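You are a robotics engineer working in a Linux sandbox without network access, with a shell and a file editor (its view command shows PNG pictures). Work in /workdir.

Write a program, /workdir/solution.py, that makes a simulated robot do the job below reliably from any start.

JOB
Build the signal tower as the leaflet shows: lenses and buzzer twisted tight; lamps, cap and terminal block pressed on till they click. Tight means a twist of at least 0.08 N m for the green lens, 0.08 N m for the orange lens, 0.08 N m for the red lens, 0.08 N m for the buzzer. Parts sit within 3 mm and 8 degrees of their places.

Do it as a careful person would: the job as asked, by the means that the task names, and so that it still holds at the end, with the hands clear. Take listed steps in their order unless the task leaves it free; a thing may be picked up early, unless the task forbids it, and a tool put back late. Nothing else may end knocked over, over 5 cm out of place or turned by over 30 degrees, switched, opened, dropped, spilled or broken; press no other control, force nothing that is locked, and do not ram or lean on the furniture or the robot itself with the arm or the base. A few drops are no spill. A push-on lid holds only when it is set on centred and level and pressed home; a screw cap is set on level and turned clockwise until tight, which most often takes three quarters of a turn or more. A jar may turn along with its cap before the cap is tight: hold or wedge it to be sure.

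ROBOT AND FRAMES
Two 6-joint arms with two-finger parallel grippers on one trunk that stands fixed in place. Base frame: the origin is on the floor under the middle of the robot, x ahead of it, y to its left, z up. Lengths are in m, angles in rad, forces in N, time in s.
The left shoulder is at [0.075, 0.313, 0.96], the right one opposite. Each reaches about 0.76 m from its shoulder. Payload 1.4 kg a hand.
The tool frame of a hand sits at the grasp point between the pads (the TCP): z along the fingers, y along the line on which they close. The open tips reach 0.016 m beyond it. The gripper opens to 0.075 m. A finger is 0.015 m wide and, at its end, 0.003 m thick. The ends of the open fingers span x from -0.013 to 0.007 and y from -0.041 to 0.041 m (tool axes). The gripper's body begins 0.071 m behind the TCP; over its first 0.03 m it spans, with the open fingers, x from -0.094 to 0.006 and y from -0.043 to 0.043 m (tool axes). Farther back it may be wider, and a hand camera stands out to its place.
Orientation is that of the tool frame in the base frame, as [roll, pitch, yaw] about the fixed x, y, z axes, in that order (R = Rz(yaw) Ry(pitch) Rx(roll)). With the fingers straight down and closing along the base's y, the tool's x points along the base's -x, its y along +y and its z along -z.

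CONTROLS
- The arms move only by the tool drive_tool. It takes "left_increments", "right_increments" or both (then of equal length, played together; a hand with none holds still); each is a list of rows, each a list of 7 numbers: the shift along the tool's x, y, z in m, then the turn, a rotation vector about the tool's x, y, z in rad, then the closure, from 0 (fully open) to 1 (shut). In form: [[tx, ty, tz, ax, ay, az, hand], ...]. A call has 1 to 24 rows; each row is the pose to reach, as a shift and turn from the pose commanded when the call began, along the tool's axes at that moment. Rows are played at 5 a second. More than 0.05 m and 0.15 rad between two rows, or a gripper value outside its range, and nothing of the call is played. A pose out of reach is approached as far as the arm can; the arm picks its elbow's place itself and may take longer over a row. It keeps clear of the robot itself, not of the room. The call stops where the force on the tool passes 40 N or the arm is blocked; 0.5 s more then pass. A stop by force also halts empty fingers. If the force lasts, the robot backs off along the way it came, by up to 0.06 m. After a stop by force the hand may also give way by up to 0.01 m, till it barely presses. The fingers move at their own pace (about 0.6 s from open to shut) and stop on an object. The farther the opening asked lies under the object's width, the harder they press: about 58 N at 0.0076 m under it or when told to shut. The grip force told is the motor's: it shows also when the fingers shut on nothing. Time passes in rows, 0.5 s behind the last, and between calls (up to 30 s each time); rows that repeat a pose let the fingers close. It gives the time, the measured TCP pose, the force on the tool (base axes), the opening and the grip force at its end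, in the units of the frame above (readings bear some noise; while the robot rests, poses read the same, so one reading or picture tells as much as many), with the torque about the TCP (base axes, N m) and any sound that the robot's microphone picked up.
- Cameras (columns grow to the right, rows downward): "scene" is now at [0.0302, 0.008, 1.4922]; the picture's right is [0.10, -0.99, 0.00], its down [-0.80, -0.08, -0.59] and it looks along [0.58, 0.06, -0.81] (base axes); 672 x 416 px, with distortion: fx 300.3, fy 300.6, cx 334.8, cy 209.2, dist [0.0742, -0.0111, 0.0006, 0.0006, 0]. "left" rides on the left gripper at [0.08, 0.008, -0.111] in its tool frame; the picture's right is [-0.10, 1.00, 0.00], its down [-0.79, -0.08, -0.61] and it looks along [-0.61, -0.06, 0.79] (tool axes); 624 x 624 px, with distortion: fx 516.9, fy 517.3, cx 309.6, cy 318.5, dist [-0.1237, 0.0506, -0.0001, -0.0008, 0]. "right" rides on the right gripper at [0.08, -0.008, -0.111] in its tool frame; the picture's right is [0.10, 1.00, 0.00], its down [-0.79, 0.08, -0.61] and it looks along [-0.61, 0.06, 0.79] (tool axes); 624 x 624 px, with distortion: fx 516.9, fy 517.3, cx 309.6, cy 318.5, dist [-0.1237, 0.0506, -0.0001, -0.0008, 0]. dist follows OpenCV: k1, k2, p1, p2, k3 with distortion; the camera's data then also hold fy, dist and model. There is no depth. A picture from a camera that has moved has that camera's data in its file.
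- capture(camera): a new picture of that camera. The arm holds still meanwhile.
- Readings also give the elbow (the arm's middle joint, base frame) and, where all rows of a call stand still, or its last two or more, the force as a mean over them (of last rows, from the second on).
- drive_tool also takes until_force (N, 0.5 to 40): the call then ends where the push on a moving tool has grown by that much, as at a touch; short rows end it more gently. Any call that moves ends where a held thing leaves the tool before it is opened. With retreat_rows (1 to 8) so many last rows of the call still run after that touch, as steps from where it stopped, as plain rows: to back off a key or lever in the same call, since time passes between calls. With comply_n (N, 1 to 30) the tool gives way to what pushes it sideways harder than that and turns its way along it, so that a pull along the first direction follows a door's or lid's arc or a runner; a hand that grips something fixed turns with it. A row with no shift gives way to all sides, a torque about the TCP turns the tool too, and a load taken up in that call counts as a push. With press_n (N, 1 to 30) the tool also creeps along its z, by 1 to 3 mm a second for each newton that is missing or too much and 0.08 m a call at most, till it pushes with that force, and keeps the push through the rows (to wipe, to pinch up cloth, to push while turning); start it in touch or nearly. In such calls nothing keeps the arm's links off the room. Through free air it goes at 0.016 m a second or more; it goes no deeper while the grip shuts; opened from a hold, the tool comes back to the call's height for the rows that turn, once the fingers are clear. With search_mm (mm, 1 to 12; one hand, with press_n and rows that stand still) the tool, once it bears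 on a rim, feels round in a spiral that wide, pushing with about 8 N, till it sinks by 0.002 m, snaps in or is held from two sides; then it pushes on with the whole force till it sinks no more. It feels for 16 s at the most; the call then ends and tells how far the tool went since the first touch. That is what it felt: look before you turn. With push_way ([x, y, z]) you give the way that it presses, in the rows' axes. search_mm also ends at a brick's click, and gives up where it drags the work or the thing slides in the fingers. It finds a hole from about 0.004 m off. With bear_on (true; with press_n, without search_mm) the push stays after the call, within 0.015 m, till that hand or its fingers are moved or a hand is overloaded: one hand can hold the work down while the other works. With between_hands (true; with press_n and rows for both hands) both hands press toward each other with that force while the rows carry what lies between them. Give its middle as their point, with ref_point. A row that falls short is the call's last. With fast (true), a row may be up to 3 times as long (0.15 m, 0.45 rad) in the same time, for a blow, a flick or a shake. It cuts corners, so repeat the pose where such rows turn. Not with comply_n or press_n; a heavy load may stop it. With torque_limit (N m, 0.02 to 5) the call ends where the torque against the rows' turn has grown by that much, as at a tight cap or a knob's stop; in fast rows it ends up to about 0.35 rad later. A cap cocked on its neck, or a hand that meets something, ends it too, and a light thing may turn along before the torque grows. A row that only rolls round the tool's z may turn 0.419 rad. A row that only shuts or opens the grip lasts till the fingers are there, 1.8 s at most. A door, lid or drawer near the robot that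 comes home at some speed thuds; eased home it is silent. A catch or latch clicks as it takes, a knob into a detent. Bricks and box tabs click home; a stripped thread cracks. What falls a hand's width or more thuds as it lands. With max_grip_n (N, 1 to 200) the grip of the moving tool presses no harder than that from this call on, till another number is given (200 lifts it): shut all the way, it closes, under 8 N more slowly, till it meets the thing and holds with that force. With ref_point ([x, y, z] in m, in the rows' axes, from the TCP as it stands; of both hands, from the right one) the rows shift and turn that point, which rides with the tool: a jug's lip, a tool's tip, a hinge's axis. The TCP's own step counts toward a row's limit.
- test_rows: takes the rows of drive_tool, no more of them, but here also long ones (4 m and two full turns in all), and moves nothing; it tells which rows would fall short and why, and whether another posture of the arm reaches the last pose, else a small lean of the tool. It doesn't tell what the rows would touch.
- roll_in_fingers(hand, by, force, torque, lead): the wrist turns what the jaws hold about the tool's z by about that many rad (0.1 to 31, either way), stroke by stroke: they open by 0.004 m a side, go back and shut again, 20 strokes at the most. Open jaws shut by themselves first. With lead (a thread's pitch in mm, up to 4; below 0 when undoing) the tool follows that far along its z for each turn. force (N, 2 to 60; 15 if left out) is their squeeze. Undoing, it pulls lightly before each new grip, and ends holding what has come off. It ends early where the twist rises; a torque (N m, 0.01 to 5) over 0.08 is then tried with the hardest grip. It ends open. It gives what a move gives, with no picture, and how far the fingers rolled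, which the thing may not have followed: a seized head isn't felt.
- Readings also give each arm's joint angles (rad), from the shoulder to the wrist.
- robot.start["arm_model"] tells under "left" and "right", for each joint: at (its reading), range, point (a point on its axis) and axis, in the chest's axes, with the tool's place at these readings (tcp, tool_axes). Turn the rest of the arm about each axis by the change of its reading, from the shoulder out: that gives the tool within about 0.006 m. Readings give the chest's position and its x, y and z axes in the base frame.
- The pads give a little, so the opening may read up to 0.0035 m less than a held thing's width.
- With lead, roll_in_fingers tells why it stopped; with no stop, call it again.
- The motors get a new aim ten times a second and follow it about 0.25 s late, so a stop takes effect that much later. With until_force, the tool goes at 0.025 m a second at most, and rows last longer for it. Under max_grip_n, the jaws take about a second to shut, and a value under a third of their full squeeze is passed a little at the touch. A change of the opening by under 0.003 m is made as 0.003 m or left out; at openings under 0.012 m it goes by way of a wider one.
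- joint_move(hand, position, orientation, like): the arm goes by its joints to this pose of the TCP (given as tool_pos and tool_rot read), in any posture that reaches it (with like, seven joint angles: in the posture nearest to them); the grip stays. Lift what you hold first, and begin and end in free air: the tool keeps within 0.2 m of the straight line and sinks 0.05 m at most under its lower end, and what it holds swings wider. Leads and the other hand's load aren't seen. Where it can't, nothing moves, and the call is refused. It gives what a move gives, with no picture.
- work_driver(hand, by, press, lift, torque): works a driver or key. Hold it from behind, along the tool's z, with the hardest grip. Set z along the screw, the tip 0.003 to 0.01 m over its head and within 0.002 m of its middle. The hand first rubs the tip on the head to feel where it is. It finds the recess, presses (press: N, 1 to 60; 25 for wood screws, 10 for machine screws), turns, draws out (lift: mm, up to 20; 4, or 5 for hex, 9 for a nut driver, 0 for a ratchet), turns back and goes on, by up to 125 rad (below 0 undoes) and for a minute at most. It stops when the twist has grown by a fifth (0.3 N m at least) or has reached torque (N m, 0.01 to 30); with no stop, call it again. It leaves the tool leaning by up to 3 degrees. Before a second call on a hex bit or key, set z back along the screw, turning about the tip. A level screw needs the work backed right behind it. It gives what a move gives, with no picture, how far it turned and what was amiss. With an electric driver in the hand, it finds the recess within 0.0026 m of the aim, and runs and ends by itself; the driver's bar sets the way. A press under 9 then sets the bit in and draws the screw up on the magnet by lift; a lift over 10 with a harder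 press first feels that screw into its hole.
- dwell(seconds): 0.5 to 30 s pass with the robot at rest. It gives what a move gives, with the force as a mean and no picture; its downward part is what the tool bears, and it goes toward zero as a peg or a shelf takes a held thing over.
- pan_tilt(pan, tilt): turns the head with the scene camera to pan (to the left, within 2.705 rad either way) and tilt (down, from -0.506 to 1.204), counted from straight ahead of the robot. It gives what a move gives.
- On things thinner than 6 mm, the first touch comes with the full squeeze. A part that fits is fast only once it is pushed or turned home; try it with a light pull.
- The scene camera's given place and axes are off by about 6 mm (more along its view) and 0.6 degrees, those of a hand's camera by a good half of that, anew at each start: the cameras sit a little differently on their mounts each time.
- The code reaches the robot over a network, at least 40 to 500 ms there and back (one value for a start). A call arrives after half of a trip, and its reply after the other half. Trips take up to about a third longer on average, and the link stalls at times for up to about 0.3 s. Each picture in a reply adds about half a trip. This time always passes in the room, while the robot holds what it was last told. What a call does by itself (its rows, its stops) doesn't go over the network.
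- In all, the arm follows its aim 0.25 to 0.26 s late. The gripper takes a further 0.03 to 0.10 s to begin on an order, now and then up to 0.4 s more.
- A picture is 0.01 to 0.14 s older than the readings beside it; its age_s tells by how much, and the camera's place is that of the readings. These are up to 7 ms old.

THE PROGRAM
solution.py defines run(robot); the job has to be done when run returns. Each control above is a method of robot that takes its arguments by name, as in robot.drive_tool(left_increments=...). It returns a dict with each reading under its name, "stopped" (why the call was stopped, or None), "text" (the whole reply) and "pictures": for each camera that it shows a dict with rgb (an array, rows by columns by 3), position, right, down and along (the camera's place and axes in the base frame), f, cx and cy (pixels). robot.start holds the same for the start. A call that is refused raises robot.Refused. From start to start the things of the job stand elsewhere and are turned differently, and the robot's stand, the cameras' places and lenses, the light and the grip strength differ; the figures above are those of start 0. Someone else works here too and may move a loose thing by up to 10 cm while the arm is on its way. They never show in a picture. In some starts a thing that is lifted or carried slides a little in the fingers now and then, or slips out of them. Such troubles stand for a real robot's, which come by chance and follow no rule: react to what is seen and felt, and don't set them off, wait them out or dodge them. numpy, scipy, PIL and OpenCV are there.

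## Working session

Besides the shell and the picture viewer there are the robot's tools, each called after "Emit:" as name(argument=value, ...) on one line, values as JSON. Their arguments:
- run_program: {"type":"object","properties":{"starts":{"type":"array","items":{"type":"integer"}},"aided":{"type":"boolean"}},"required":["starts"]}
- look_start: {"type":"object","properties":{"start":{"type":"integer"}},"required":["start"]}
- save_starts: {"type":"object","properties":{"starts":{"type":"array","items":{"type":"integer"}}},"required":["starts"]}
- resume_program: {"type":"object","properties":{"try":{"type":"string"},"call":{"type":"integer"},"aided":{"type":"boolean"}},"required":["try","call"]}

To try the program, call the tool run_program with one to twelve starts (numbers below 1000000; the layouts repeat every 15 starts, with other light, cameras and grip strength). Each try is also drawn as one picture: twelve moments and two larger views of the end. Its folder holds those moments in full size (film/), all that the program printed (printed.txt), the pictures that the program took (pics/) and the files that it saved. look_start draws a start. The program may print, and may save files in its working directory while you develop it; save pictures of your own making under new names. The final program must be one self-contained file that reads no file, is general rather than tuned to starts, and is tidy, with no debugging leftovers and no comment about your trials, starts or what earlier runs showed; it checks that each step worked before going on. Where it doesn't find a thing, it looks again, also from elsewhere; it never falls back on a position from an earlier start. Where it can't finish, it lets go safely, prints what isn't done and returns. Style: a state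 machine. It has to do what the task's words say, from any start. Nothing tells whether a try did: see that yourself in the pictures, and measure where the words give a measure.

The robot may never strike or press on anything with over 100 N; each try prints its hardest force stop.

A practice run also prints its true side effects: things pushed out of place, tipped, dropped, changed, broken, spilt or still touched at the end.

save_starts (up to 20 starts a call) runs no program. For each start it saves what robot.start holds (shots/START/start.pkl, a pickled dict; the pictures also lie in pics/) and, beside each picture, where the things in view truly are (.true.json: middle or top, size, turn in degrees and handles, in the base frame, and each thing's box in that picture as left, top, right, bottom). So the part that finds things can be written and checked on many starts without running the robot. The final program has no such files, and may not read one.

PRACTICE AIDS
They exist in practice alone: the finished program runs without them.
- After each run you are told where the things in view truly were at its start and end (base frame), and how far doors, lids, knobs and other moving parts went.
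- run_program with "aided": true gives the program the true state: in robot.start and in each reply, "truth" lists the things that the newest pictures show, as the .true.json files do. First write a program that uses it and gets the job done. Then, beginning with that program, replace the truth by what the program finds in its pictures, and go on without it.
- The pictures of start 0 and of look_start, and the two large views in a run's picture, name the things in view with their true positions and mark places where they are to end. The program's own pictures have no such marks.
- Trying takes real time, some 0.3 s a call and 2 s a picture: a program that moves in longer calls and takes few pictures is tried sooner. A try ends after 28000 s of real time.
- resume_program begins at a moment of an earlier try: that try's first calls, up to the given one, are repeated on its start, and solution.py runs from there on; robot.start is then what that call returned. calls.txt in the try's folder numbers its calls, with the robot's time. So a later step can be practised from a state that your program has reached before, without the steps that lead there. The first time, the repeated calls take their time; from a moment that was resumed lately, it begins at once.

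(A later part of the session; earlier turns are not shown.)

```bash
cd /workdir && cat src/a_head.py src/b_shape.py src/c_see.py
```

```text
"""Builds the signal tower of the leaflet with two arms, guided by the hand cameras."""
import itertools
from dataclasses import dataclass, field

import cv2
import numpy as np
from numpy.lib.stride_tricks import sliding_window_view
from scipy.spatial import ConvexHull
from scipy.spatial.transform import Rotation

MM = 0.001
UP = np.array([0.0, 0.0, 1.0])


# ---------------------------------------------------------------- poses (4 x 4 matrices)

def pose(position=(0, 0, 0), axes=None):
    matrix = np.eye(4)
    matrix[:3, 3] = position
    if axes is not None:
        matrix[:3, :3] = axes
    return matrix


def turn(vector):
    vector = np.asarray(vector, float)
    return cv2.Rodrigues(vector)[0] if vector.ndim == 1 else Rotation.from_rotvec(vector).as_matrix()


def turn_vector(axes):
    return cv2.Rodrigues(np.ascontiguousarray(axes))[0].ravel()


def inverse(matrix):
    return pose(-matrix[:3, :3].T @ matrix[:3, 3], matrix[:3, :3].T)


def carry(matrix, points):
    return np.asarray(points) @ matrix[:3, :3].T + matrix[:3, 3]


def nudged(matrix, shift=(0, 0, 0), rotation=(0, 0, 0)):
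    """The pose shifted and turned about its own origin, both along the outer axes."""
    return pose(matrix[:3, 3] + shift, turn(rotation) @ matrix[:3, :3])


def difference(goal, start):
    """The shift and turn, as six numbers, that nudge start to goal."""
    return np.r_[goal[:3, 3] - start[:3, 3], turn_vector(goal[:3, :3] @ start[:3, :3].T)]


def unit(vector):
    return vector / (np.linalg.norm(vector, axis=-1, keepdims=True) + 1e-12)


def wrap(angle, period=2 * np.pi):
    return (angle + period / 2) % period - period / 2


def tilt_between(a, b):
    return float(np.arccos(np.clip(a @ b, -1, 1)))


def yaw_of(matrix):
    return float(np.arctan2(matrix[1, 0], matrix[0, 0]))


def upright(position, yaw=0.0):
    return pose(position, turn(UP * yaw))


def tool_axes(heading, pitch):
    """Fingers down, leaning toward the heading by pitch, and closing level across it."""
    return turn(UP * heading) @ turn([0, -pitch, 0]) @ np.diag([-1.0, 1.0, -1.0])


# ---------------------------------------------------------------- shapes of the parts

@dataclass
class Shape:
    """Edges that a camera can see, and the solids that hide them, in a thing's own frame.

    A profile is a list of (radius, height, weight) rows, from the top outward and down. Its
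    corners count in full where they form an outline, and by their weight elsewhere.
    """
    profiles: list = field(default_factory=list)
    lines: list = field(default_factory=list)     # (from, to, weight)
    tubes: list = field(default_factory=list)     # (inner radius, outer radius, bottom, top)
    blocks: list = field(default_factory=list)    # convex solids, as (normals, offsets)

    def __add__(self, other):
        return Shape(self.profiles + other.profiles, self.lines + other.lines,
                     self.tubes + other.tubes, self.blocks + other.blocks)

    def shifted(self, shift):
        """The shape moved in its own frame; round shapes move only along their axis."""
        return Shape([rows + [0, shift[2], 0] for rows in self.profiles],
                     [(a + shift, b + shift, weight) for a, b, weight in self.lines],
                     [(a, b, low + shift[2], high + shift[2]) for a, b, low, high in self.tubes],
                     [(normals, offsets + normals @ shift) for normals, offsets in self.blocks])

    def edges(self, eye, spacing):
        """Points, directions and weights along the edges that show from the eye."""
        found = [edge for rows in self.profiles for edge in profile_edges(rows, eye, spacing)]
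        found += [line_edge(a, b, weight, spacing) for a, b, weight in self.lines]
        points, along, weights = (np.concatenate(column) for column in zip(*found))
        seen = (weights > 0) & ~self.hides(points, eye)
        return points[seen], along[seen], weights[seen]

    def hides(self, points, eye, margin=-0.3 * MM):
        """Which of the points lie behind the solids, grown by the margin."""
        ray = eye - points + 1e-9
        hidden = np.zeros(len(points), bool)
        level = (ray[:, :2] ** 2).sum(1)
        nearest = -(points[:, :2] * ray[:, :2]).sum(1) / level
        miss = (points[:, :2] ** 2).sum(1) / level - nearest ** 2
        for inner, outer, low, high in self.tubes:
            ends = (np.array([[low - margin], [high + margin]]) - points[:, 2]) / ray[:, 2]
            half = np.sqrt(np.maximum((outer + margin) ** 2 / level - miss, 0))
            enter = np.maximum(np.maximum(ends.min(0), nearest - half), 0)
            leave = np.minimum(np.minimum(ends.max(0), nearest + half), 1)
            bore = np.sqrt(np.maximum((inner - margin) ** 2 * (inner > 0) / level - miss, 0))
            hidden |= (enter < leave) & ((enter < nearest - bore) | (leave > nearest + bore))
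        for normals, offsets in self.blocks:
            rate = ray @ normals.T
            cross = (offsets + margin - points @ normals.T) / rate
            enter = np.where(rate < 0, cross, 0).max(1)
            hidden |= np.maximum(enter, 0) < np.where(rate > 0, cross, 1).min(1)
        return hidden


def line_edge(a, b, weight, spacing):
    count = max(2, int(np.linalg.norm(b - a) / spacing))
    share = np.linspace(0, 1, count + 2)[1:-1, None]
    return a + share * (b - a), np.tile(unit(b - a), (count, 1)), np.full(count, float(weight))


def profile_edges(rows, eye, spacing):
    away, bearing = np.hypot(*eye[:2]), np.arctan2(eye[1], eye[0])
    steps = np.diff(rows[:, :2], axis=0)
    normals = np.c_[-steps[:, 1], steps[:, 0]]
    for (radius, height, weight), before, after in zip(rows[1:], normals, normals[1:]):
        angle = np.linspace(0, 2 * np.pi, max(12, int(2 * np.pi * radius / spacing)), endpoint=False)
        toward = np.c_[away * np.cos(angle) - radius, np.full(len(angle), eye[2] - height)]
        facing = (toward @ before > 0).astype(int) + (toward @ after > 0)
        convex = before[0] * after[1] - before[1] * after[0] < 0
        out = np.c_[np.cos(angle + bearing), np.sin(angle + bearing), np.zeros(len(angle))]
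        yield (radius * out + UP * height, np.cross(UP, out),
               np.choose(facing, [0.0, float(convex), weight]))
    for (radius, top, _), (other, bottom, _) in zip(rows, rows[1:]):
        if radius == other and top - bottom > 2 * MM and away > radius:
            for angle in bearing + np.array([1, -1]) * np.arccos(radius / away):
                side = radius * np.array([np.cos(angle), np.sin(angle), 0])
                yield line_edge(side + UP * top, side + UP * bottom, 1, spacing * 0.6)


def turned(profile, tubes):
    """A round shape from millimetres."""
    return Shape([np.array(profile) * [MM, MM, 1]], tubes=[tuple(np.array(t) * MM) for t in tubes])


def cuboid(low, high, solid=True):
    """A box from millimetres; one that isn't solid is only the rim of an opening."""
    low, high = np.array(low) * MM, np.array(high) * MM
    corners = [np.array([x, y, 0]) for x, y in
               ((low[0], low[1]), (high[0], low[1]), (high[0], high[1]), (low[0], high[1]))]
    sides = list(zip(corners, corners[1:] + corners[:1]))
    lines = [(a + UP * high[2], b + UP * high[2], 1) for a, b in sides]
    if not solid:
        return Shape(lines=lines)
    lines += [(a + UP * low[2], b + UP * low[2], 0.7) for a, b in sides]
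    lines += [(a + UP * low[2], a + UP * high[2], 1) for a in corners]
    return Shape(lines=lines, blocks=[(np.vstack([np.eye(3), -np.eye(3)]), np.r_[high, -low])])


# Each part's origin is the middle of its top.
POST = turned([(4.2, -9, 0), (4.2, -1.2, 0.5), (5.4, 0, 0.3), (19.7, 0, 1), (22.2, 0, 0),
               (23.5, -1.3, 0), (23.5, -11, 0), (27.5, -11, 0), (28, -11.5, 0), (28, -35, 0),
               (32, -35, 0), (34, -37, 0), (34, -39, 0), (0, -39, 0)],
              [(4.2, 22.2, -11, -1.2), (5.4, 22.2, -1.5, 0), (4.2, 23.5, -11.5, -1.3),
               (0, 28, -36, -11.5), (0, 34, -39, -37)])
LENS = turned([(20, -20, 0), (20, 0, 0.7), (22.7, 0, 0), (23.6, -0.9, 0), (23.6, -10.8, 0.3),
               (28, -10.8, 0.2), (28, -43, 0), (24, -43, 0)],
              [(20, 22.7, -2, 0), (20, 23.6, -12, -0.9), (20, 28, -43, -10.8)])
LAMP = turned([(4.2, -9, 0), (4.2, -1.2, 0.4), (5.4, 0, 0.3), (6.8, 0, 0.6), (13, 0, 0.4),
               (13, -12, 0), (12.8, -12, 0), (12.8, -37, 0), (0, -37, 0)],
              [(5.4, 13, -12, 0), (4.2, 12.8, -10, -1.2), (0, 12.8, -37, -9)])
RING = turned([(26, -5, 0), (24.1, -5, 0), (24.1, 0, 0.1), (28, 0, 0.1), (28, -5, 0), (26, -5, 0)],
              [(24.1, 28, -5, 0)])
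BUZZER = turned([(0, 0, 0), (22.2, 0, 0.2), (23.5, -1.3, 0.2), (23.5, -6, 0), (27.3, -6, 0),
                 (28, -6.7, 0.2), (28, -32, 0), (0, -32, 0)],
                [(0, 22.2, -2, 0), (0, 23.5, -7, -1.3), (0, 28, -32, -6.7)])
CAP = turned([(0, 0, 0), (26.2, 0, 0.2), (28, -1.8, 0.2), (28, -14, 0), (0, -14, 0)],
             [(0, 26.2, -2, 0), (0, 28, -14, -1.8)])
BLOCK = cuboid((-17, -6.9, -17.8), (17, 6.9, 0))
TONGUE = cuboid((-14, -4, -26), (14, 4, -17.8))
HEADER = cuboid((-18.1, -8, -10), (18.1, 8, 0)) + cuboid((-14.5, -4.5, 0), (14.5, 4.5, 0), solid=False)
HEADER_AT = np.array([52.2, -35.0, -28.5]) * MM      # from the top of the post
PLATE = cuboid((-75, -60, -51), (75, 60, -39.6)) + HEADER.shifted(HEADER_AT)
RAILS = cuboid((-30, 10.5, -12), (30, 15.5, -5)) + cuboid((-30, -15.5, -12), (30, -10.5, -5))

FINGER_OUTLINE = MM * np.array([(6.8, 18.7, -39.0), (6.7, 7.4, -11.7), (6.5, 2.6, 16.2), (5.1, 0.2, 16.9),
                                (-7.5, -0.4, 13.1), (-41.0, 1.5, -24.9)])
FINGER_SOLID = MM * np.array([(6.8, 18.7, -39.0), (6.5, 2.6, 16.2), (5.1, 0.2, 16.9), (-7.5, 0.0, 13.1),
                              (-7.5, 2.6, 13.1), (-65.0, 2.9, -52.0), (-65.0, 24.0, -52.0),
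                              (6.8, 2.9, -52.0), (6.8, 24.0, -52.0)])


def fingers(opening):
    """Both fingers in the tool's frame, outlined as the hand's camera sees them."""
    shape = Shape()
    for side in (1, -1):
        outline, solid = ((rows + [0, opening / 2, 0]) * [1, side, 1] for rows in (FINGER_OUTLINE, FINGER_SOLID))
        faces = ConvexHull(solid).equations
        shape += Shape(lines=[(a, b, 1) for a, b in zip(outline, outline[1:])],
                       blocks=[(faces[:, :3], -faces[:, 3])])
    return shape

# ---------------------------------------------------------------- fitting shapes to pictures

class View:
    """A picture with its lens and the place of its camera."""
    BINS = 12

    def __init__(self, picture, place=None):
        if place is None:
            axes = np.column_stack([picture[name] for name in ("right", "down", "along")])
            place = pose(picture["position"], Rotation.from_matrix(axes).as_matrix())
        self.place = place
        self.focal = np.array([picture["f"], picture.get("fy", picture["f"])])
        self.centre = np.array([picture["cx"], picture["cy"]])
        self.distortion = np.array(picture.get("dist", np.zeros(5)), float)
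        self.rgb = np.asarray(picture["rgb"])
        self.image = cv2.GaussianBlur(self.rgb.astype(np.float32), (0, 0), 0.8)
        self.covers = []      # (shape, pose) of things that may hide what is looked for
        self._edge_maps = {}

    @property
    def eye(self):
        return self.place[:3, 3]

    def project(self, points):
        local = (np.asarray(points) - self.eye) @ self.place[:3, :3]
        x, y = np.moveaxis(np.clip(local[..., :2] / np.maximum(local[..., 2:], 1e-3), -2, 2), -1, 0)
        k1, k2, p1, p2, k3 = self.distortion
        r2 = x * x + y * y
        gain = 1 + r2 * (k1 + r2 * (k2 + r2 * k3))
        return np.stack([x * gain + 2 * p1 * x * y + p2 * (r2 + 2 * x * x),
                         y * gain + 2 * p2 * x * y + p1 * (r2 + 2 * y * y)], -1) * self.focal + self.centre

    def inside(self, pixels, border=4):
        size = np.array(self.rgb.shape[1::-1])
        return ((pixels >= border) & (pixels <= size - 1 - border)).all(-1)

    def covered(self, points):
        hidden = np.zeros(len(points), bool)
        for shape, place in self.covers:
            back = inverse(place)
            hidden |= shape.hides(carry(back, points), carry(back, self.eye), 0.7 * MM)
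        return hidden

    def sample(self, pixels, image=None):
        pixels = np.atleast_2d(pixels).astype(np.float32)
        grid = pixels if pixels.ndim == 3 else pixels[None]
        values = cv2.remap(self.image if image is None else image, grid[..., 0], grid[..., 1],
                           cv2.INTER_LINEAR, borderMode=cv2.BORDER_REPLICATE)
        return values if pixels.ndim == 3 else values[0]

    def outline(self, shape, place, spacing):
        """The shape's visible edge points (own frame), their pixels, normals and weights."""
        points, along, weights = shape.edges(carry(inverse(place), self.eye), spacing)
        world = carry(place, points)
        pixels = self.project(world)
        tangent = unit(self.project(carry(place, points + 1e-4 * along)) - pixels)
        seen = self.inside(pixels) & ~self.covered(world)
        return points[seen], pixels[seen], (tangent[:, ::-1] * [1, -1])[seen], weights[seen]

    def edge_maps(self, cell):
        """Edge strength for each direction, on a grid of cells this many pixels wide."""
        if cell not in self._edge_maps:
            image = self.image
            for _ in range(int(np.log2(cell)) - 1):
                image = cv2.pyrDown(image)
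            gx = cv2.Sobel(image, cv2.CV_32F, 1, 0, scale=1 / 8)
            gy = cv2.Sobel(image, cv2.CV_32F, 0, 1, scale=1 / 8)
            xx, xy, yy = (cv2.GaussianBlur(np.einsum("ijk,ijk->ij", a, b), (0, 0), 0.8)
                          for a, b in ((gx, gx), (gx, gy), (gy, gy)))
            maps = []
            for angle in np.arange(self.BINS) * np.pi / self.BINS:
                c, s = float(np.cos(angle)), float(np.sin(angle))
                across = c * c * xx + 2 * c * s * xy + s * s * yy
                strength = saturate(np.sqrt(np.maximum(across - 8 * (xx + yy - across), 0)))
                maps.append(cv2.pyrDown(strength))
            self._edge_maps[cell] = np.array(maps)
        return self._edge_maps[cell]

    def nearest_edges(self, pixels, normals, reach):
        """Along each normal: how far off the likeliest edge lies, and how strong it is."""
        steps = np.arange(-reach - 1, reach + 1.01, 0.5)
        line = pixels[:, None] + steps[:, None] * normals[:, None]
        side = (normals[:, ::-1] * [1, -1])[:, None]
        profile = sum(self.sample(line + k * side) for k in (-1.5, 0, 1.5)) / 3
        slope = np.linalg.norm(profile[:, 2:] - profile[:, :-2], axis=2)
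        inner, steps = slope[:, 1:-1], steps[2:-2]
        peak = (inner >= slope[:, 2:]) & (inner > slope[:, :-2])
        merit = peak * saturate(inner) * np.exp(-0.5 * (steps / (0.8 * reach)) ** 2)
        best, row = merit.argmax(1), np.arange(len(pixels))
        a, b, c = (slope[row, best + k] for k in range(3))
        offset = steps[best] + np.clip(0.25 * (a - c) / np.minimum(a - 2 * b + c, -1e-6), -0.5, 0.5)
        return offset, b * (merit.max(1) > 0)


def saturate(slope):
    return slope / (slope + 8.0)


@dataclass
class Fit:
    place: np.ndarray
    score: float       # mean edge strength under the outline
    support: float     # share of the outline that lies on an edge
    count: int


def sight_axes(view, point):
    """Unit vectors across (level), up and along the line of sight to a point."""
    along = unit(point - view.eye)
    across = unit(np.cross(along, UP))
    return across, np.cross(across, along), along


def sweep(view, shape, place, cell, steps, counts):
    """Scores a grid of placings round this one; gives the best shift for each of the others.

    The grid's axes are: across the picture, along the line of sight, two tilts and the spin.
    """
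    origin = place[:3, 3]
    across, up, along = sight_axes(view, origin)
    metres = np.linalg.norm(origin - view.eye) / view.focal[0]
    points, _, normals, weights = view.outline(shape, place, (6 + 1.5 * cell) * metres)
    if len(points) < 10:
        return []
    bins = np.round(np.arctan2(normals[:, 1], normals[:, 0]) / np.pi * view.BINS).astype(int) % view.BINS
    grid = np.array(list(itertools.product(*(range(-n, n + 1) for n in counts[1:])))) * steps[1:]
    origins = origin + grid[:, :1] * along
    axes = turn(grid[:, 1:] @ np.array([across, np.cross(UP, across), place[:3, 2]])) @ place[:3, :3]
    pixels = view.project(points @ axes.transpose(0, 2, 1) + origins[:, None])
    radius = counts[0]
    width = 2 * radius + 1
    maps = np.pad(view.edge_maps(cell), ((0, 0), (width, width), (width, width)))
    windows = sliding_window_view(maps, (width, width), axis=(1, 2))
    cells = np.clip(np.round(pixels / cell).astype(int) + width - radius, 0, np.array(windows.shape[2:0:-1]) - 1)
    shares = (weights / weights.sum()).astype(np.float32)
    scores = np.array([shares @ windows[bins, c[:, 1], c[:, 0]].reshape(len(c), -1) for c in cells])
    offsets = cell * (np.array(np.divmod(scores.argmax(1), width))[::-1].T - radius)
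    slopes = (view.project(origin + MM * np.array([across, up])) - view.project(origin)) / MM
    origins = origins + offsets @ np.linalg.inv(slopes) @ np.array([across, up])
    return [(score, pose(*placing)) for score, *placing in zip(scores.max(1), origins, axes)]


def candidates(view, shape, guess, shift, tilt, spin, keep):
    """The best placings of the shape near the guess, by a search from coarse to fine."""
    distance = np.linalg.norm(guess[:3, 3] - view.eye)
    pixels = view.project(carry(guess, shape.edges(carry(inverse(guess), view.eye), 5 * MM)[0]))
    size = np.linalg.norm(pixels - pixels.mean(0), axis=1).max()
    per_pixel = np.array([distance / view.focal[0], 1.5 * distance / size, 2 / size, 2 / size, 1.5 / size])
    extents = np.array([shift, shift, tilt, tilt, spin])
    cell = 2
    while cell < size / 20 and shift > 6 * cell * per_pixel[0]:
        cell *= 2
    counts = np.ceil(extents / (cell * per_pixel) - 0.3).astype(int)
    beam = [guess]
    while cell >= 2:
        found = [item for place in beam for item in sweep(view, shape, place, cell, cell * per_pixel, counts)]
        apart = 1.6 * cell * np.repeat(per_pixel[1:3], 3) * [0.5, 0.5, 0.5, 1, 1, 1]
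        beam = []
        for _, place in sorted(found, key=lambda item: -item[0])[:10 * keep * cell]:
            if len(beam) < keep * cell // 2 and all(
                    np.linalg.norm(difference(place, other) / apart) > 1 for other in beam):
                beam.append(place)
        counts = np.minimum(counts, 1) * [3, 1, 1, 1, 1]
        cell //= 2
    return beam


def refine(view, shape, place, guess, spread, reaches=(4, 3, 2, 1.5, 1.5)):
    """Pulls the shape onto the picture's edges; spread is how far it may be from the guess."""
    spacing = 4 * np.linalg.norm(place[:3, 3] - view.eye) / view.focal[0]
    for reach in reaches:
        points, pixels, normals, weights = view.outline(shape, place, spacing)
        if len(points) < 20:
            return Fit(place, 0.0, 0.0, len(points))
        offsets, slopes = view.nearest_edges(pixels, normals, reach)
        world = carry(place, points)
        pull = np.stack([((view.project(world + 1e-5 * axis) - pixels) * normals).sum(1) / 1e-5
                         for axis in np.eye(3)], 1)
        rates = np.hstack([pull, np.cross(world - place[:3, 3], pull)])
        own = np.kron(np.eye(2), place[:3, :3].T)
        prior = own.T @ np.diag(1 / np.square(spread)) @ own
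        step = np.zeros(6)
        for _ in range(4):
            trust = weights * saturate(slopes) / (1 + ((rates @ step - offsets) / (0.3 * reach)) ** 2)
            step = np.linalg.solve(rates.T @ (trust[:, None] * rates) + prior,
                                   rates.T @ (trust * offsets) + prior @ difference(guess, place))
        place = nudged(place, step[:3], step[3:])
    close = np.exp(-0.5 * ((rates @ step - offsets) / 0.8) ** 2)
    return Fit(place, float(np.average(saturate(slopes) * close, weights=weights)),
               float(np.average((slopes > 2.5) & (close > 0.5), weights=weights)), len(points))


def locate(view, shape, guess, shift, tilt, spin=0.0, keep=4):
    """The best fit of the shape within about this shift, tilt and spin of the guess."""
    spread = np.array([shift / 2] * 3 + [tilt / 2 + 1e-4] * 2 + [spin / 2 + 1e-4])
    sectors = max(1, int(np.ceil(spin / 0.27)))
    starts = [guess]
    for angle in spin * (2 * np.arange(sectors) + 1 - sectors) / sectors:
        starts += candidates(view, shape, guess @ upright((0, 0, 0), angle), shift, tilt, spin / sectors, keep)
    fits = [refine(view, shape, start, guess, spread) for start in starts]
    most = max(fit.count for fit in fits)
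    return max(fits, key=lambda fit: fit.score * min(1.0, fit.count / (0.85 * most + 1)))
```

```bash
cd /workdir && cat src/c_survey.py src/d_chain.py src/e_arm.py src/f_steps.py
```

```text
# ---------------------------------------------------------------- the parts, and the survey from the head

@dataclass(frozen=True, eq=False)
class Kind:
    name: str
    shape: Shape
    top: float         # height of its top where it waits
    spots: tuple       # circles inside it, as (tint, radius, depth) in millimetres
    width: float       # across the fingers
    round: bool = True


FOOT = Kind("foot", POST, 0.791, (("pale", 10, 0), ("dark", 24, 30)), 0.056)
SOCKET = Kind("header", HEADER, 0.7625, (("green", 5, 2), ("green", 7, 8)), 0.036, False)
TERMINAL = Kind("terminal block", BLOCK, 0.778, (("green", 5, 2), ("green", 6, 14)), 0.034, False)
JOINT = Kind("joint ring", RING, 0.772, (("line", 26, 2),), 0.056)
SOUNDER = Kind("buzzer", BUZZER, 0.792, (("plain", 18, 0), ("grey", 20, 30)), 0.056)
LID = Kind("cap", CAP, 0.774, (("pale", 10, 0), ("pale", 22, 2)), 0.056)
COLOURS = ("green", "orange", "red")
LAMPS = {c: Kind(c + " lamp", LAMP, 0.797, ((c, 9, 2), (c, 9, 32)), 0.026) for c in COLOURS}
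LENSES = {c: Kind(c + " lens", LENS, 0.803, ((c, 20, 2), (c, 24, 38)), 0.056) for c in COLOURS}
BOARD_TOP = 0.76


def ramp(values, none, full):
    return np.clip((values - none) / (full - none), 0, 1)


def tints(colours):
    """How well white-balanced colours agree with each tint, from 0 to 1."""
    r, g, b = np.moveaxis(colours + 0.02, -1, 0)
    light = (r + g + b) / 3
    plain = ramp(np.abs(r - b) / light + np.abs(g - b) / light, 0.55, 0.25)
    yellowness = (g - b) / np.maximum(r - b, 0.02)
    return {"green": ramp((g - np.maximum(r, b)) / g, 0.04, 0.22),
            "red": ramp((r - g) / r, 0.2, 0.4) * ramp(yellowness, 0.32, 0.2),
            "orange": ramp((r - b) / r, 0.45, 0.62) * ramp(yellowness, 0.2, 0.32) * ramp(r - g, 0.1, 0.2),
            "wood": ramp((r - b) / r, 0.2, 0.3) * ramp(yellowness, 0.3, 0.45) * ramp(light, 0.5, 0.7),
            "dark": plain * ramp(light, 0.6, 0.35),
            "plain": plain * ramp(light, 0.4, 0.6),
            "grey": plain * ramp(light, 0.15, 0.3) * ramp(light, 0.9, 0.65),
            "pale": plain * ramp(light, 0.7, 1.15)}


class Survey:
    """Finds the parts in a picture from the head, by their colours and then their outlines."""
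    ZOOM = 3
    STEP = 0.005
    GRID = np.stack(np.meshgrid(np.arange(0.24, 0.77, STEP), np.arange(-0.56, 0.72, STEP), [0.0],
                                indexing="ij"), -1)[:, :, 0]

    def __init__(self, picture):
        rgb = cv2.resize(np.asarray(picture["rgb"]), None, fx=self.ZOOM, fy=self.ZOOM, interpolation=cv2.INTER_CUBIC)
        self.view = View({**picture, "rgb": rgb})
        self.view.focal *= self.ZOOM
        self.view.centre = (self.view.centre + 0.5) * self.ZOOM - 0.5
        table = self.view.sample(self.view.project(self.GRID[15:-15, 40:-40] + UP * 0.75)).reshape(-1, 3)
        strength = np.ptp(table, axis=1) / (table.max(1) + 1)
        colours = self.view.image / np.median(table[strength <= np.median(strength)], axis=0)
        self.tints = {name: values.astype(np.float32) for name, values in tints(colours).items()}
        light = colours[..., 0]
        around = cv2.morphologyEx(light, cv2.MORPH_CLOSE, np.ones((6 * self.ZOOM + 1,) * 2, np.uint8))
        self.tints["line"] = ramp(light / (around + 0.02), 0.9, 0.5)

    def share(self, tint, radius, height):
        """For each grid point: how much of a level circle round it shows the tint."""
        layer = self.view.sample(self.view.project(self.GRID + UP * height), self.tints[tint])
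        circle = ramp(np.abs(np.hypot(*np.mgrid[-11:12, -11:12]) - radius / self.STEP), 1.0, 0.0)
        return cv2.filter2D(layer, -1, circle / circle.sum())

    def spot(self, kind, allowed, on_board=True):
        """Likely places of the kind among the allowed grid points, as (merit, pose), best first."""
        likeness = allowed * np.prod([self.share(tint, radius * MM, kind.top - depth * MM)
                                      for tint, radius, depth in kind.spots], axis=0).clip(0) ** (1 / len(kind.spots))
        if on_board:
            likeness *= 0.4 + 0.6 * ramp(self.share("wood", 0.045, BOARD_TOP), 0.05, 0.3)
        left, found = likeness.copy(), []
        while left.max() > 0.12 and len(found) < 60:
            point = self.GRID.reshape(-1, 3)[left.argmax()]
            left[self.distance_to(point) < 0.02] = 0
            score, place = 0.4, pose(point + UP * kind.top)
            if kind.width > 0.05:
                score, place = max(sweep(self.view, kind.shape, place, 4, np.zeros(5), [4, 0, 0, 0, 0]),
                                   key=lambda item: item[0], default=(0.0, place))
                ray = place[:3, 3] - self.view.eye
                place[:3, 3] = self.view.eye + ray * (kind.top - self.view.eye[2]) / ray[2]
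            found.append((score * likeness.flat[self.distance_to(place[:3, 3]).argmin()], place))
        chosen = []
        for merit, place in sorted(found, key=lambda item: -item[0]):
            if merit > 0.03 and all(np.linalg.norm((place - other)[:2, 3]) > 0.035 for _, other in chosen):
                chosen.append((merit, place))
        return chosen

    def rule_out(self, shape, place):
        """Wipes a thing that is accounted for from the picture."""
        points = shape.edges(carry(inverse(place), self.view.eye), 3 * MM)[0]
        hull = cv2.convexHull(self.view.project(carry(place, points)).astype(np.int32))
        for values in self.tints.values():
            cv2.fillPoly(values, [hull], 0)
            cv2.polylines(values, [hull], True, 0, 3 * self.ZOOM)

    def distance_to(self, point):
        return np.linalg.norm(self.GRID[..., :2] - point[:2], axis=-1)

# ---------------------------------------------------------------- the arms

class Chain:
    """The six joints of one arm, as the robot's own model gives them."""
    MIDDLE = np.array([0.0, 0.7, 1.5, 0.2, 1.57, 0.0])
    STRAIGHT = 0.25       # the elbow's angle in the stretched arm

    def __init__(self, start, side):
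        model = start["arm_model"][side]
        chest = pose(start["chest position"], np.transpose(start["chest axes"]))
        self.joints = joints = [i for i, (low, high) in enumerate(model["range"]) if high > low]
        self.rest = np.array(model["at"])[joints]
        self.low, self.high = np.array(model["range"])[joints].T
        self.points = carry(chest, np.array(model["point"])[joints])
        self.axes = unit(np.array(model["axis"])[joints] @ chest[:3, :3].T)
        self.tool = chest @ pose(model["tcp"], Rotation.from_matrix(np.transpose(model["tool_axes"])).as_matrix())

    def frames(self, angles):
        """The tool's pose, and how fast each joint shifts and turns it."""
        moved, points, axes = np.eye(4), [], []
        for point, axis, angle in zip(self.points, self.axes, angles - self.rest):
            points.append(carry(moved, point))
            axes.append(moved[:3, :3] @ axis)
            swing = turn(axis * angle)
            moved = moved @ pose(point - swing @ point, swing)
        tool = moved @ self.tool
        return tool, np.hstack([np.cross(axes, tool[:3, 3] - points), axes]).T

    def place(self, angles):
        return self.frames(angles)[0]

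    def solve(self, goal, near=None):
        """The joint angles for a pose, or None where it is out of reach."""
        angles = self.MIDDLE if near is None else near
        for _ in range(25):
            tool, rates = self.frames(angles)
            miss = difference(goal, tool)
            if np.abs(miss).max() < 1e-6:
                return angles
            step = rates.T @ np.linalg.solve(rates @ rates.T + 1e-6 * np.eye(6), miss)
            angles = np.clip(angles + step * min(1.0, 0.5 / np.abs(step).max()), self.low, self.high)
        return None

    def bearing(self, point):
        """The heading from the arm's base to a point."""
        return float(np.arctan2(*(point[:2] - self.points[0, :2])[::-1]))


class Setback(Exception):
    """A step didn't go as it should."""


class Arm:
    """One arm with its camera. Poses are true ones: the arm learns how far its readings are off."""
    STIFFNESS = np.array([80.0, 80.0, 80.0, 10.0, 10.0, 10.0])      # of the joints, N m per rad
    WIDEST = 0.075
    # What is learnt: each joint's offset and gain, the first joint's play, the shift of the
    # arm's base, and where the thing in view is.
    OFFSETS, GAINS, PLAY, BASE, MARK = slice(0, 6), slice(6, 12), 12, slice(13, 16), slice(16, 18)
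    SPREAD = np.array([0.02, 0.035, 0.04] + [0.055] * 3 + [0.02] * 6 + [0.001] + [0.01] * 3 + [1, 1])
    WANDER = np.array([0.0] * 3 + [0.001] * 3 + [0.0] * 7 + [0.2 * MM] * 3 + [0, 0])

    def __init__(self, robot, side):
        self.robot, self.side = robot, side
        self.chain = Chain(robot.start, side)
        self.errors = np.zeros(18)
        self.errors[self.PLAY] = 0.002
        # Amid its workspace the tool is read nearly right, whatever the joints' offsets are.
        spread = np.diag(self.SPREAD)
        spread[self.BASE, self.OFFSETS] = -self.chain.frames(Chain.MIDDLE)[1][:3] * self.SPREAD[self.OFFSETS]
        self.doubt = spread @ spread.T
        self.motors = self.chain.rest
        self.slack = 0.0              # where the first joint lies in its play, from -1 to 1
        self.closure = 0.0
        self.heard = ""
        self.parked = False
        self.take_readings(robot.start)
        self.mount = inverse(self.read_pose) @ View(robot.start["pictures"][side]).place
        self.follow()

    # -- what the arm knows

    def take_readings(self, reply):
        side = self.side
        self.read_pose = pose(reply[side + "_tool_pos"], Rotation.from_euler("xyz", reply[side + "_tool_rot"]).as_matrix())
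        angles = np.array(reply[side + "_joint angles"])[self.chain.joints]
        motors = self.chain.solve(self.read_pose, angles)
        if motors is None:
            motors = angles
        self.slack = float(np.clip(self.slack - (motors[0] - self.motors[0]) / self.play, -1, 1))
        self.motors = motors
        self.opening = reply[side + "_grip_width"]
        self.twist = reply[side + "_ft_torque"][2]
        self.heard += "".join(line for line in reply["text"].splitlines() if line.startswith("heard"))

    @property
    def play(self):
        return max(self.errors[self.PLAY], 0.0005)

    def links(self, errors):
        angles = self.motors + errors[self.OFFSETS] + errors[self.GAINS] * (self.motors - Chain.MIDDLE)
        angles[0] += errors[self.PLAY] * self.slack
        return angles

    def motors_for(self, links):
        return (links - self.errors[self.OFFSETS] + self.errors[self.GAINS] * Chain.MIDDLE) / (1 + self.errors[self.GAINS])

    def tool_by(self, errors):
        return pose(errors[self.BASE]) @ self.chain.place(self.links(errors))

    @property
    def tool(self):
        return self.tool_by(self.errors)

    def expect(self, position, spread):
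        """Names the place of the thing that the next sightings are of."""
        self.errors[self.MARK] = position[:2]
        self.doubt[self.MARK, :] = self.doubt[:, self.MARK] = 0
        self.doubt[self.MARK, self.MARK] = np.eye(2) * spread ** 2

    def learn(self, place, height, tilt_noise=0.008):
        """Takes in a sighting of an upright thing of known height; gives its corrected pose."""
        seen = inverse(self.tool) @ place

        def misfit(errors):
            thing = self.tool_by(errors) @ seen
            return np.r_[thing[:2, 3] - errors[self.MARK], thing[2, 3] - height, thing[:2, 2]]

        doubt = self.doubt + np.diag(self.WANDER ** 2)
        noise = np.diag(np.square([0.7 * MM] * 3 + [tilt_noise] * 2))
        estimate = self.errors
        for _ in range(3):
            miss = misfit(estimate)
            rates = np.array([(misfit(estimate + step) - miss) / 1e-6 for step in np.eye(18) * 1e-6]).T
            surprise = miss + rates @ (self.errors - estimate)
            weight = np.linalg.inv(rates @ doubt @ rates.T + noise)
            gain = doubt @ rates.T @ weight
            estimate = self.errors - gain @ surprise
        self.chi = surprise @ weight @ surprise
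        if surprise @ weight @ surprise < 40:
            self.errors, self.doubt = estimate, doubt - gain @ rates @ doubt
        else:
            self.expect(place[:3, 3], 0.005)
        return self.tool @ seen

    def look(self):
        tool = self.tool
        view = View(self.robot.capture(camera=self.side)["pictures"][self.side], tool @ self.mount)
        view.covers = [(fingers(self.opening), tool)]
        return view

    def find_fingers(self):
        """Corrects the camera's place on the hand by where the fingers show."""
        view = self.look()
        shape, tool = view.covers.pop()
        fit = locate(view, Shape(lines=shape.lines), tool, 0.013, 0.01, 0.01)
        if fit.support > 0.7:
            self.mount = inverse(fit.place) @ view.place
        return fit.support > 0.7

    # -- moving

    def follow(self):
        """Takes the measured pose as the commanded one."""
        self.aim, self.aim_pose = self.motors, self.read_pose
        self.course, self.lean = self.links(self.errors)[0], self.slack
        self.trim = np.zeros(3)

    def can_reach(self, goal, margin=0.08):
        """Whether the joints take the tool there, this far from their limits and from a straight elbow."""
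        links = self.chain.solve(nudged(goal, -self.errors[self.BASE]))
        if links is None:
            return False
        motors = self.motors_for(links)
        return bool(min(links[2], motors[2]) > Chain.STRAIGHT + 2 * margin
                    and (np.minimum(motors - self.chain.low, self.chain.high - motors) > margin).all())

    def eased(self, goal):
        """The goal, with the fingers leant as far outward as it takes to reach it."""
        outward = unit(np.cross(goal[:3, 3] - self.chain.points[0], UP))
        for lean in np.arange(0, 0.9, 0.04):
            if self.can_reach(nudged(goal, rotation=outward * lean), 0.05):
                return nudged(goal, rotation=outward * lean)
        raise Setback("a pose is out of reach")

    def command_for(self, goal, force=(0, 0, 0)):
        """The motor angles that put the tool at the goal, or push with the force from there."""
        links = self.chain.solve(nudged(goal, self.trim - self.errors[self.BASE]), self.links(self.errors))
        if links is None:
            raise Setback("a pose is out of reach")
        if abs(links[0] - self.course) > 0.0005:
            self.course, self.lean = links[0], -np.sign(links[0] - self.course)
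        motors = self.motors_for(links) + self.chain.frames(links)[1][:3].T @ force / self.STIFFNESS
        motors[0] -= self.play * self.lean
        return np.clip(motors, self.chain.low + 0.01, self.chain.high - 0.01)

    def play_rows(self, commands, **options):
        for first in range(0, len(commands), 24):
            back = inverse(self.aim_pose)
            places = [self.chain.place(angles) for angles in commands[first:first + 24]]
            rows = [[*carry(back, p[:3, 3]), *turn_vector(back[:3, :3] @ p[:3, :3]), self.closure] for p in places]
            reply = self.robot.drive_tool(**{self.side + "_increments": np.array(rows).tolist()}, **options)
            self.aim, self.aim_pose = commands[first:first + 24][-1], places[-1]
            self.take_readings(reply)
            if reply["stopped"]:
                self.follow()
                raise Setback(f"the {self.side} arm stopped: {reply['stopped']}")

    def glide(self, commands, pace=1.0, least=2):
        """Goes through the motor angles, starting and ending gently."""
        knots = np.array([self.aim, *commands])
        spans = [np.abs(b - a) * [22, 22, 16, 12, 9, 9] for a, b in zip(knots, knots[1:])]
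        length = np.cumsum([0.0] + [max(span.max(), span[1:4].sum() / 2, 1e-6) for span in spans])
        count = max(least, int(np.ceil(1.5 * length[-1] / pace)))
        share = np.arange(1, count + 1) / count
        along = length[-1] * share ** 2 * (3 - 2 * share)
        path = np.array([np.interp(along, length, column) for column in knots.T]).T
        self.play_rows([*path, path[-1]])

    def move(self, *goals, force=(0, 0, 0), pace=1.0, least=2):
        self.glide([self.command_for(goal, force) for goal in goals], pace, least)

    def travel(self, *goals):
        """A move through free air, on which the fingers may lean otherwise than asked."""
        self.trim, self.parked = np.zeros(3), False
        self.move(*(self.eased(goal) for goal in goals))

    def settle(self, goal, level=0.6 * MM, height=1.2 * MM, tries=5):
        """Moves to the goal and works off what the joints' friction leaves of the way."""
        for _ in range(tries):
            self.move(goal, pace=0.5)
            miss = goal[:3, 3] - self.tool[:3, 3]
            if np.hypot(*miss[:2]) < level and abs(miss[2]) < height:
                break
            self.trim = np.clip(self.trim + 0.8 * miss, -0.012, 0.012)

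    def relax(self):
        """Stops pushing, and stays where it is."""
        self.glide([self.motors])
        self.trim = np.zeros(3)

    def push(self, goal, force):
        """Pushes down from the goal for a moment; tells whether something clicked."""
        self.heard = ""
        forces = np.interp(np.arange(24), [-1, 9, 13, 22], [0, force, force, 0])
        self.play_rows([self.command_for(goal, -UP * value) for value in forces])
        return "snap" in self.heard or "click" in self.heard

    def set_opening(self, opening):
        self.closure = float(np.clip(1 - opening / self.WIDEST, 0, 1))
        self.play_rows([self.motors] * 3)

    def grip(self, force):
        self.closure, self.trim = 1.0, np.zeros(3)
        self.play_rows([self.motors] * 4, max_grip_n=force)

    def park(self):
        """Lifts the hand out of the head's view and the other arm's way."""
        heading = 0.5 if self.side == "left" else -0.12
        position = self.chain.points[0] + 0.27 * turn(UP * heading)[:, 0]
        goal = pose([*position[:2], 1.08], tool_axes(heading, 0.35))
        reply = self.robot.joint_move(hand=self.side, position=goal[:3, 3].tolist(),
                                      orientation=Rotation.from_matrix(goal[:3, :3]).as_euler("xyz").tolist())
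        self.take_readings(reply)
        self.follow()
        self.parked = True
        if not reply["stopped"]:
            self.aim, self.aim_pose = self.chain.solve(goal, self.motors), goal


# ---------------------------------------------------------------- the leaflet

@dataclass(frozen=True)
class Step:
    kind: Kind
    way: str           # "lay", "press" or "twist"
    top: float         # height of the part's top when it is home
    tips: float        # how far under its top the fingertips take it
    meets: float       # how far above home it enters its seat
    clears: float      # how far above home it passes over all else


def leaflet():
    steps = [Step(TERMINAL, "press", SOCKET.top + 0.018, 0.014, 0.008, 0.037)]
    neck = FOOT.top
    for colour in COLOURS:
        steps += [Step(JOINT, "lay", neck - 0.006, 0.010, 0.011, 0.011),
                  Step(LAMPS[colour], "press", neck + 0.037, 0.028, 0.009, 0.009),
                  Step(LENSES[colour], "twist", neck + 0.037, 0.034, 0.006, 0.043)]
        neck += 0.037
    return steps + [Step(JOINT, "lay", neck - 0.006, 0.010, 0.011, 0.011),
                    Step(SOUNDER, "twist", neck + 0.026, 0.026, 0.006, 0.006),
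                    Step(LID, "press", neck + 0.034, 0.011, 0.006, 0.006)]


FINGERTIP = np.array([6.0, 0.0, 16.6]) * MM
# Balls round the hand, as (x, y, z, radius) in the tool's frame: camera, fingers and body.
HAND = np.array([(86, 0, -119, 23), (45, 0, -125, 20), (-5, 47, -22, 16), (-5, -47, -22, 16),
                 (-20, 40, -70, 30), (-20, -40, -70, 30), (-70, 40, -85, 30), (-70, -40, -85, 30),
                 (-44, 0, -140, 42), (-44, 0, -210, 48)]) * MM


def grasp_pose(top, tips, heading, pitch):
    """The tool's pose that takes a part, given the middle of its top."""
    axes = tool_axes(heading, pitch)
    return pose(top - UP * tips - axes @ FINGERTIP - turn(UP * heading)[:, 0] * 0.002, axes)


def heading_of(tool):
    return float(np.arctan2(-tool[0, 1], tool[1, 1]))


def headings(place, angles, bearing):
    """The headings at these angles to a thing, from either end, nearest to the bearing first."""
    return [bearing + swing for swing in sorted((wrap(yaw_of(place) + angle - bearing, np.pi) for angle in angles), key=abs)]


def backed(tool, rise, back=0.0):
    """The tool's pose raised, and drawn back against its heading."""
    return nudged(tool, UP * rise - turn(UP * heading_of(tool))[:, 0] * back)


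def swung(tool, centre, angle):
    """The tool's pose turned about the upright through a point."""
    return upright(centre, angle) @ pose(-centre) @ tool


def hand_is_clear(tool, posts):
    """Whether the hand stays off the boards and off things given as (top's middle, radius)."""
    centres, radii = carry(tool, HAND[:, :3]), HAND[:, 3]
    gaps = [np.hypot(np.maximum(np.linalg.norm(centres[:, :2] - top[:2], axis=1) - radius, 0),
                     np.maximum(centres[:, 2] - top[2], 0)) for top, radius in posts]
    return bool((np.min(gaps + [centres[:, 2] - BOARD_TOP], axis=0) > radii + 0.004).all())


@dataclass
class Plan:
    arm: Arm
    pitch: float
    take: float        # headings, where the part is taken and where it is put
    put: float
```

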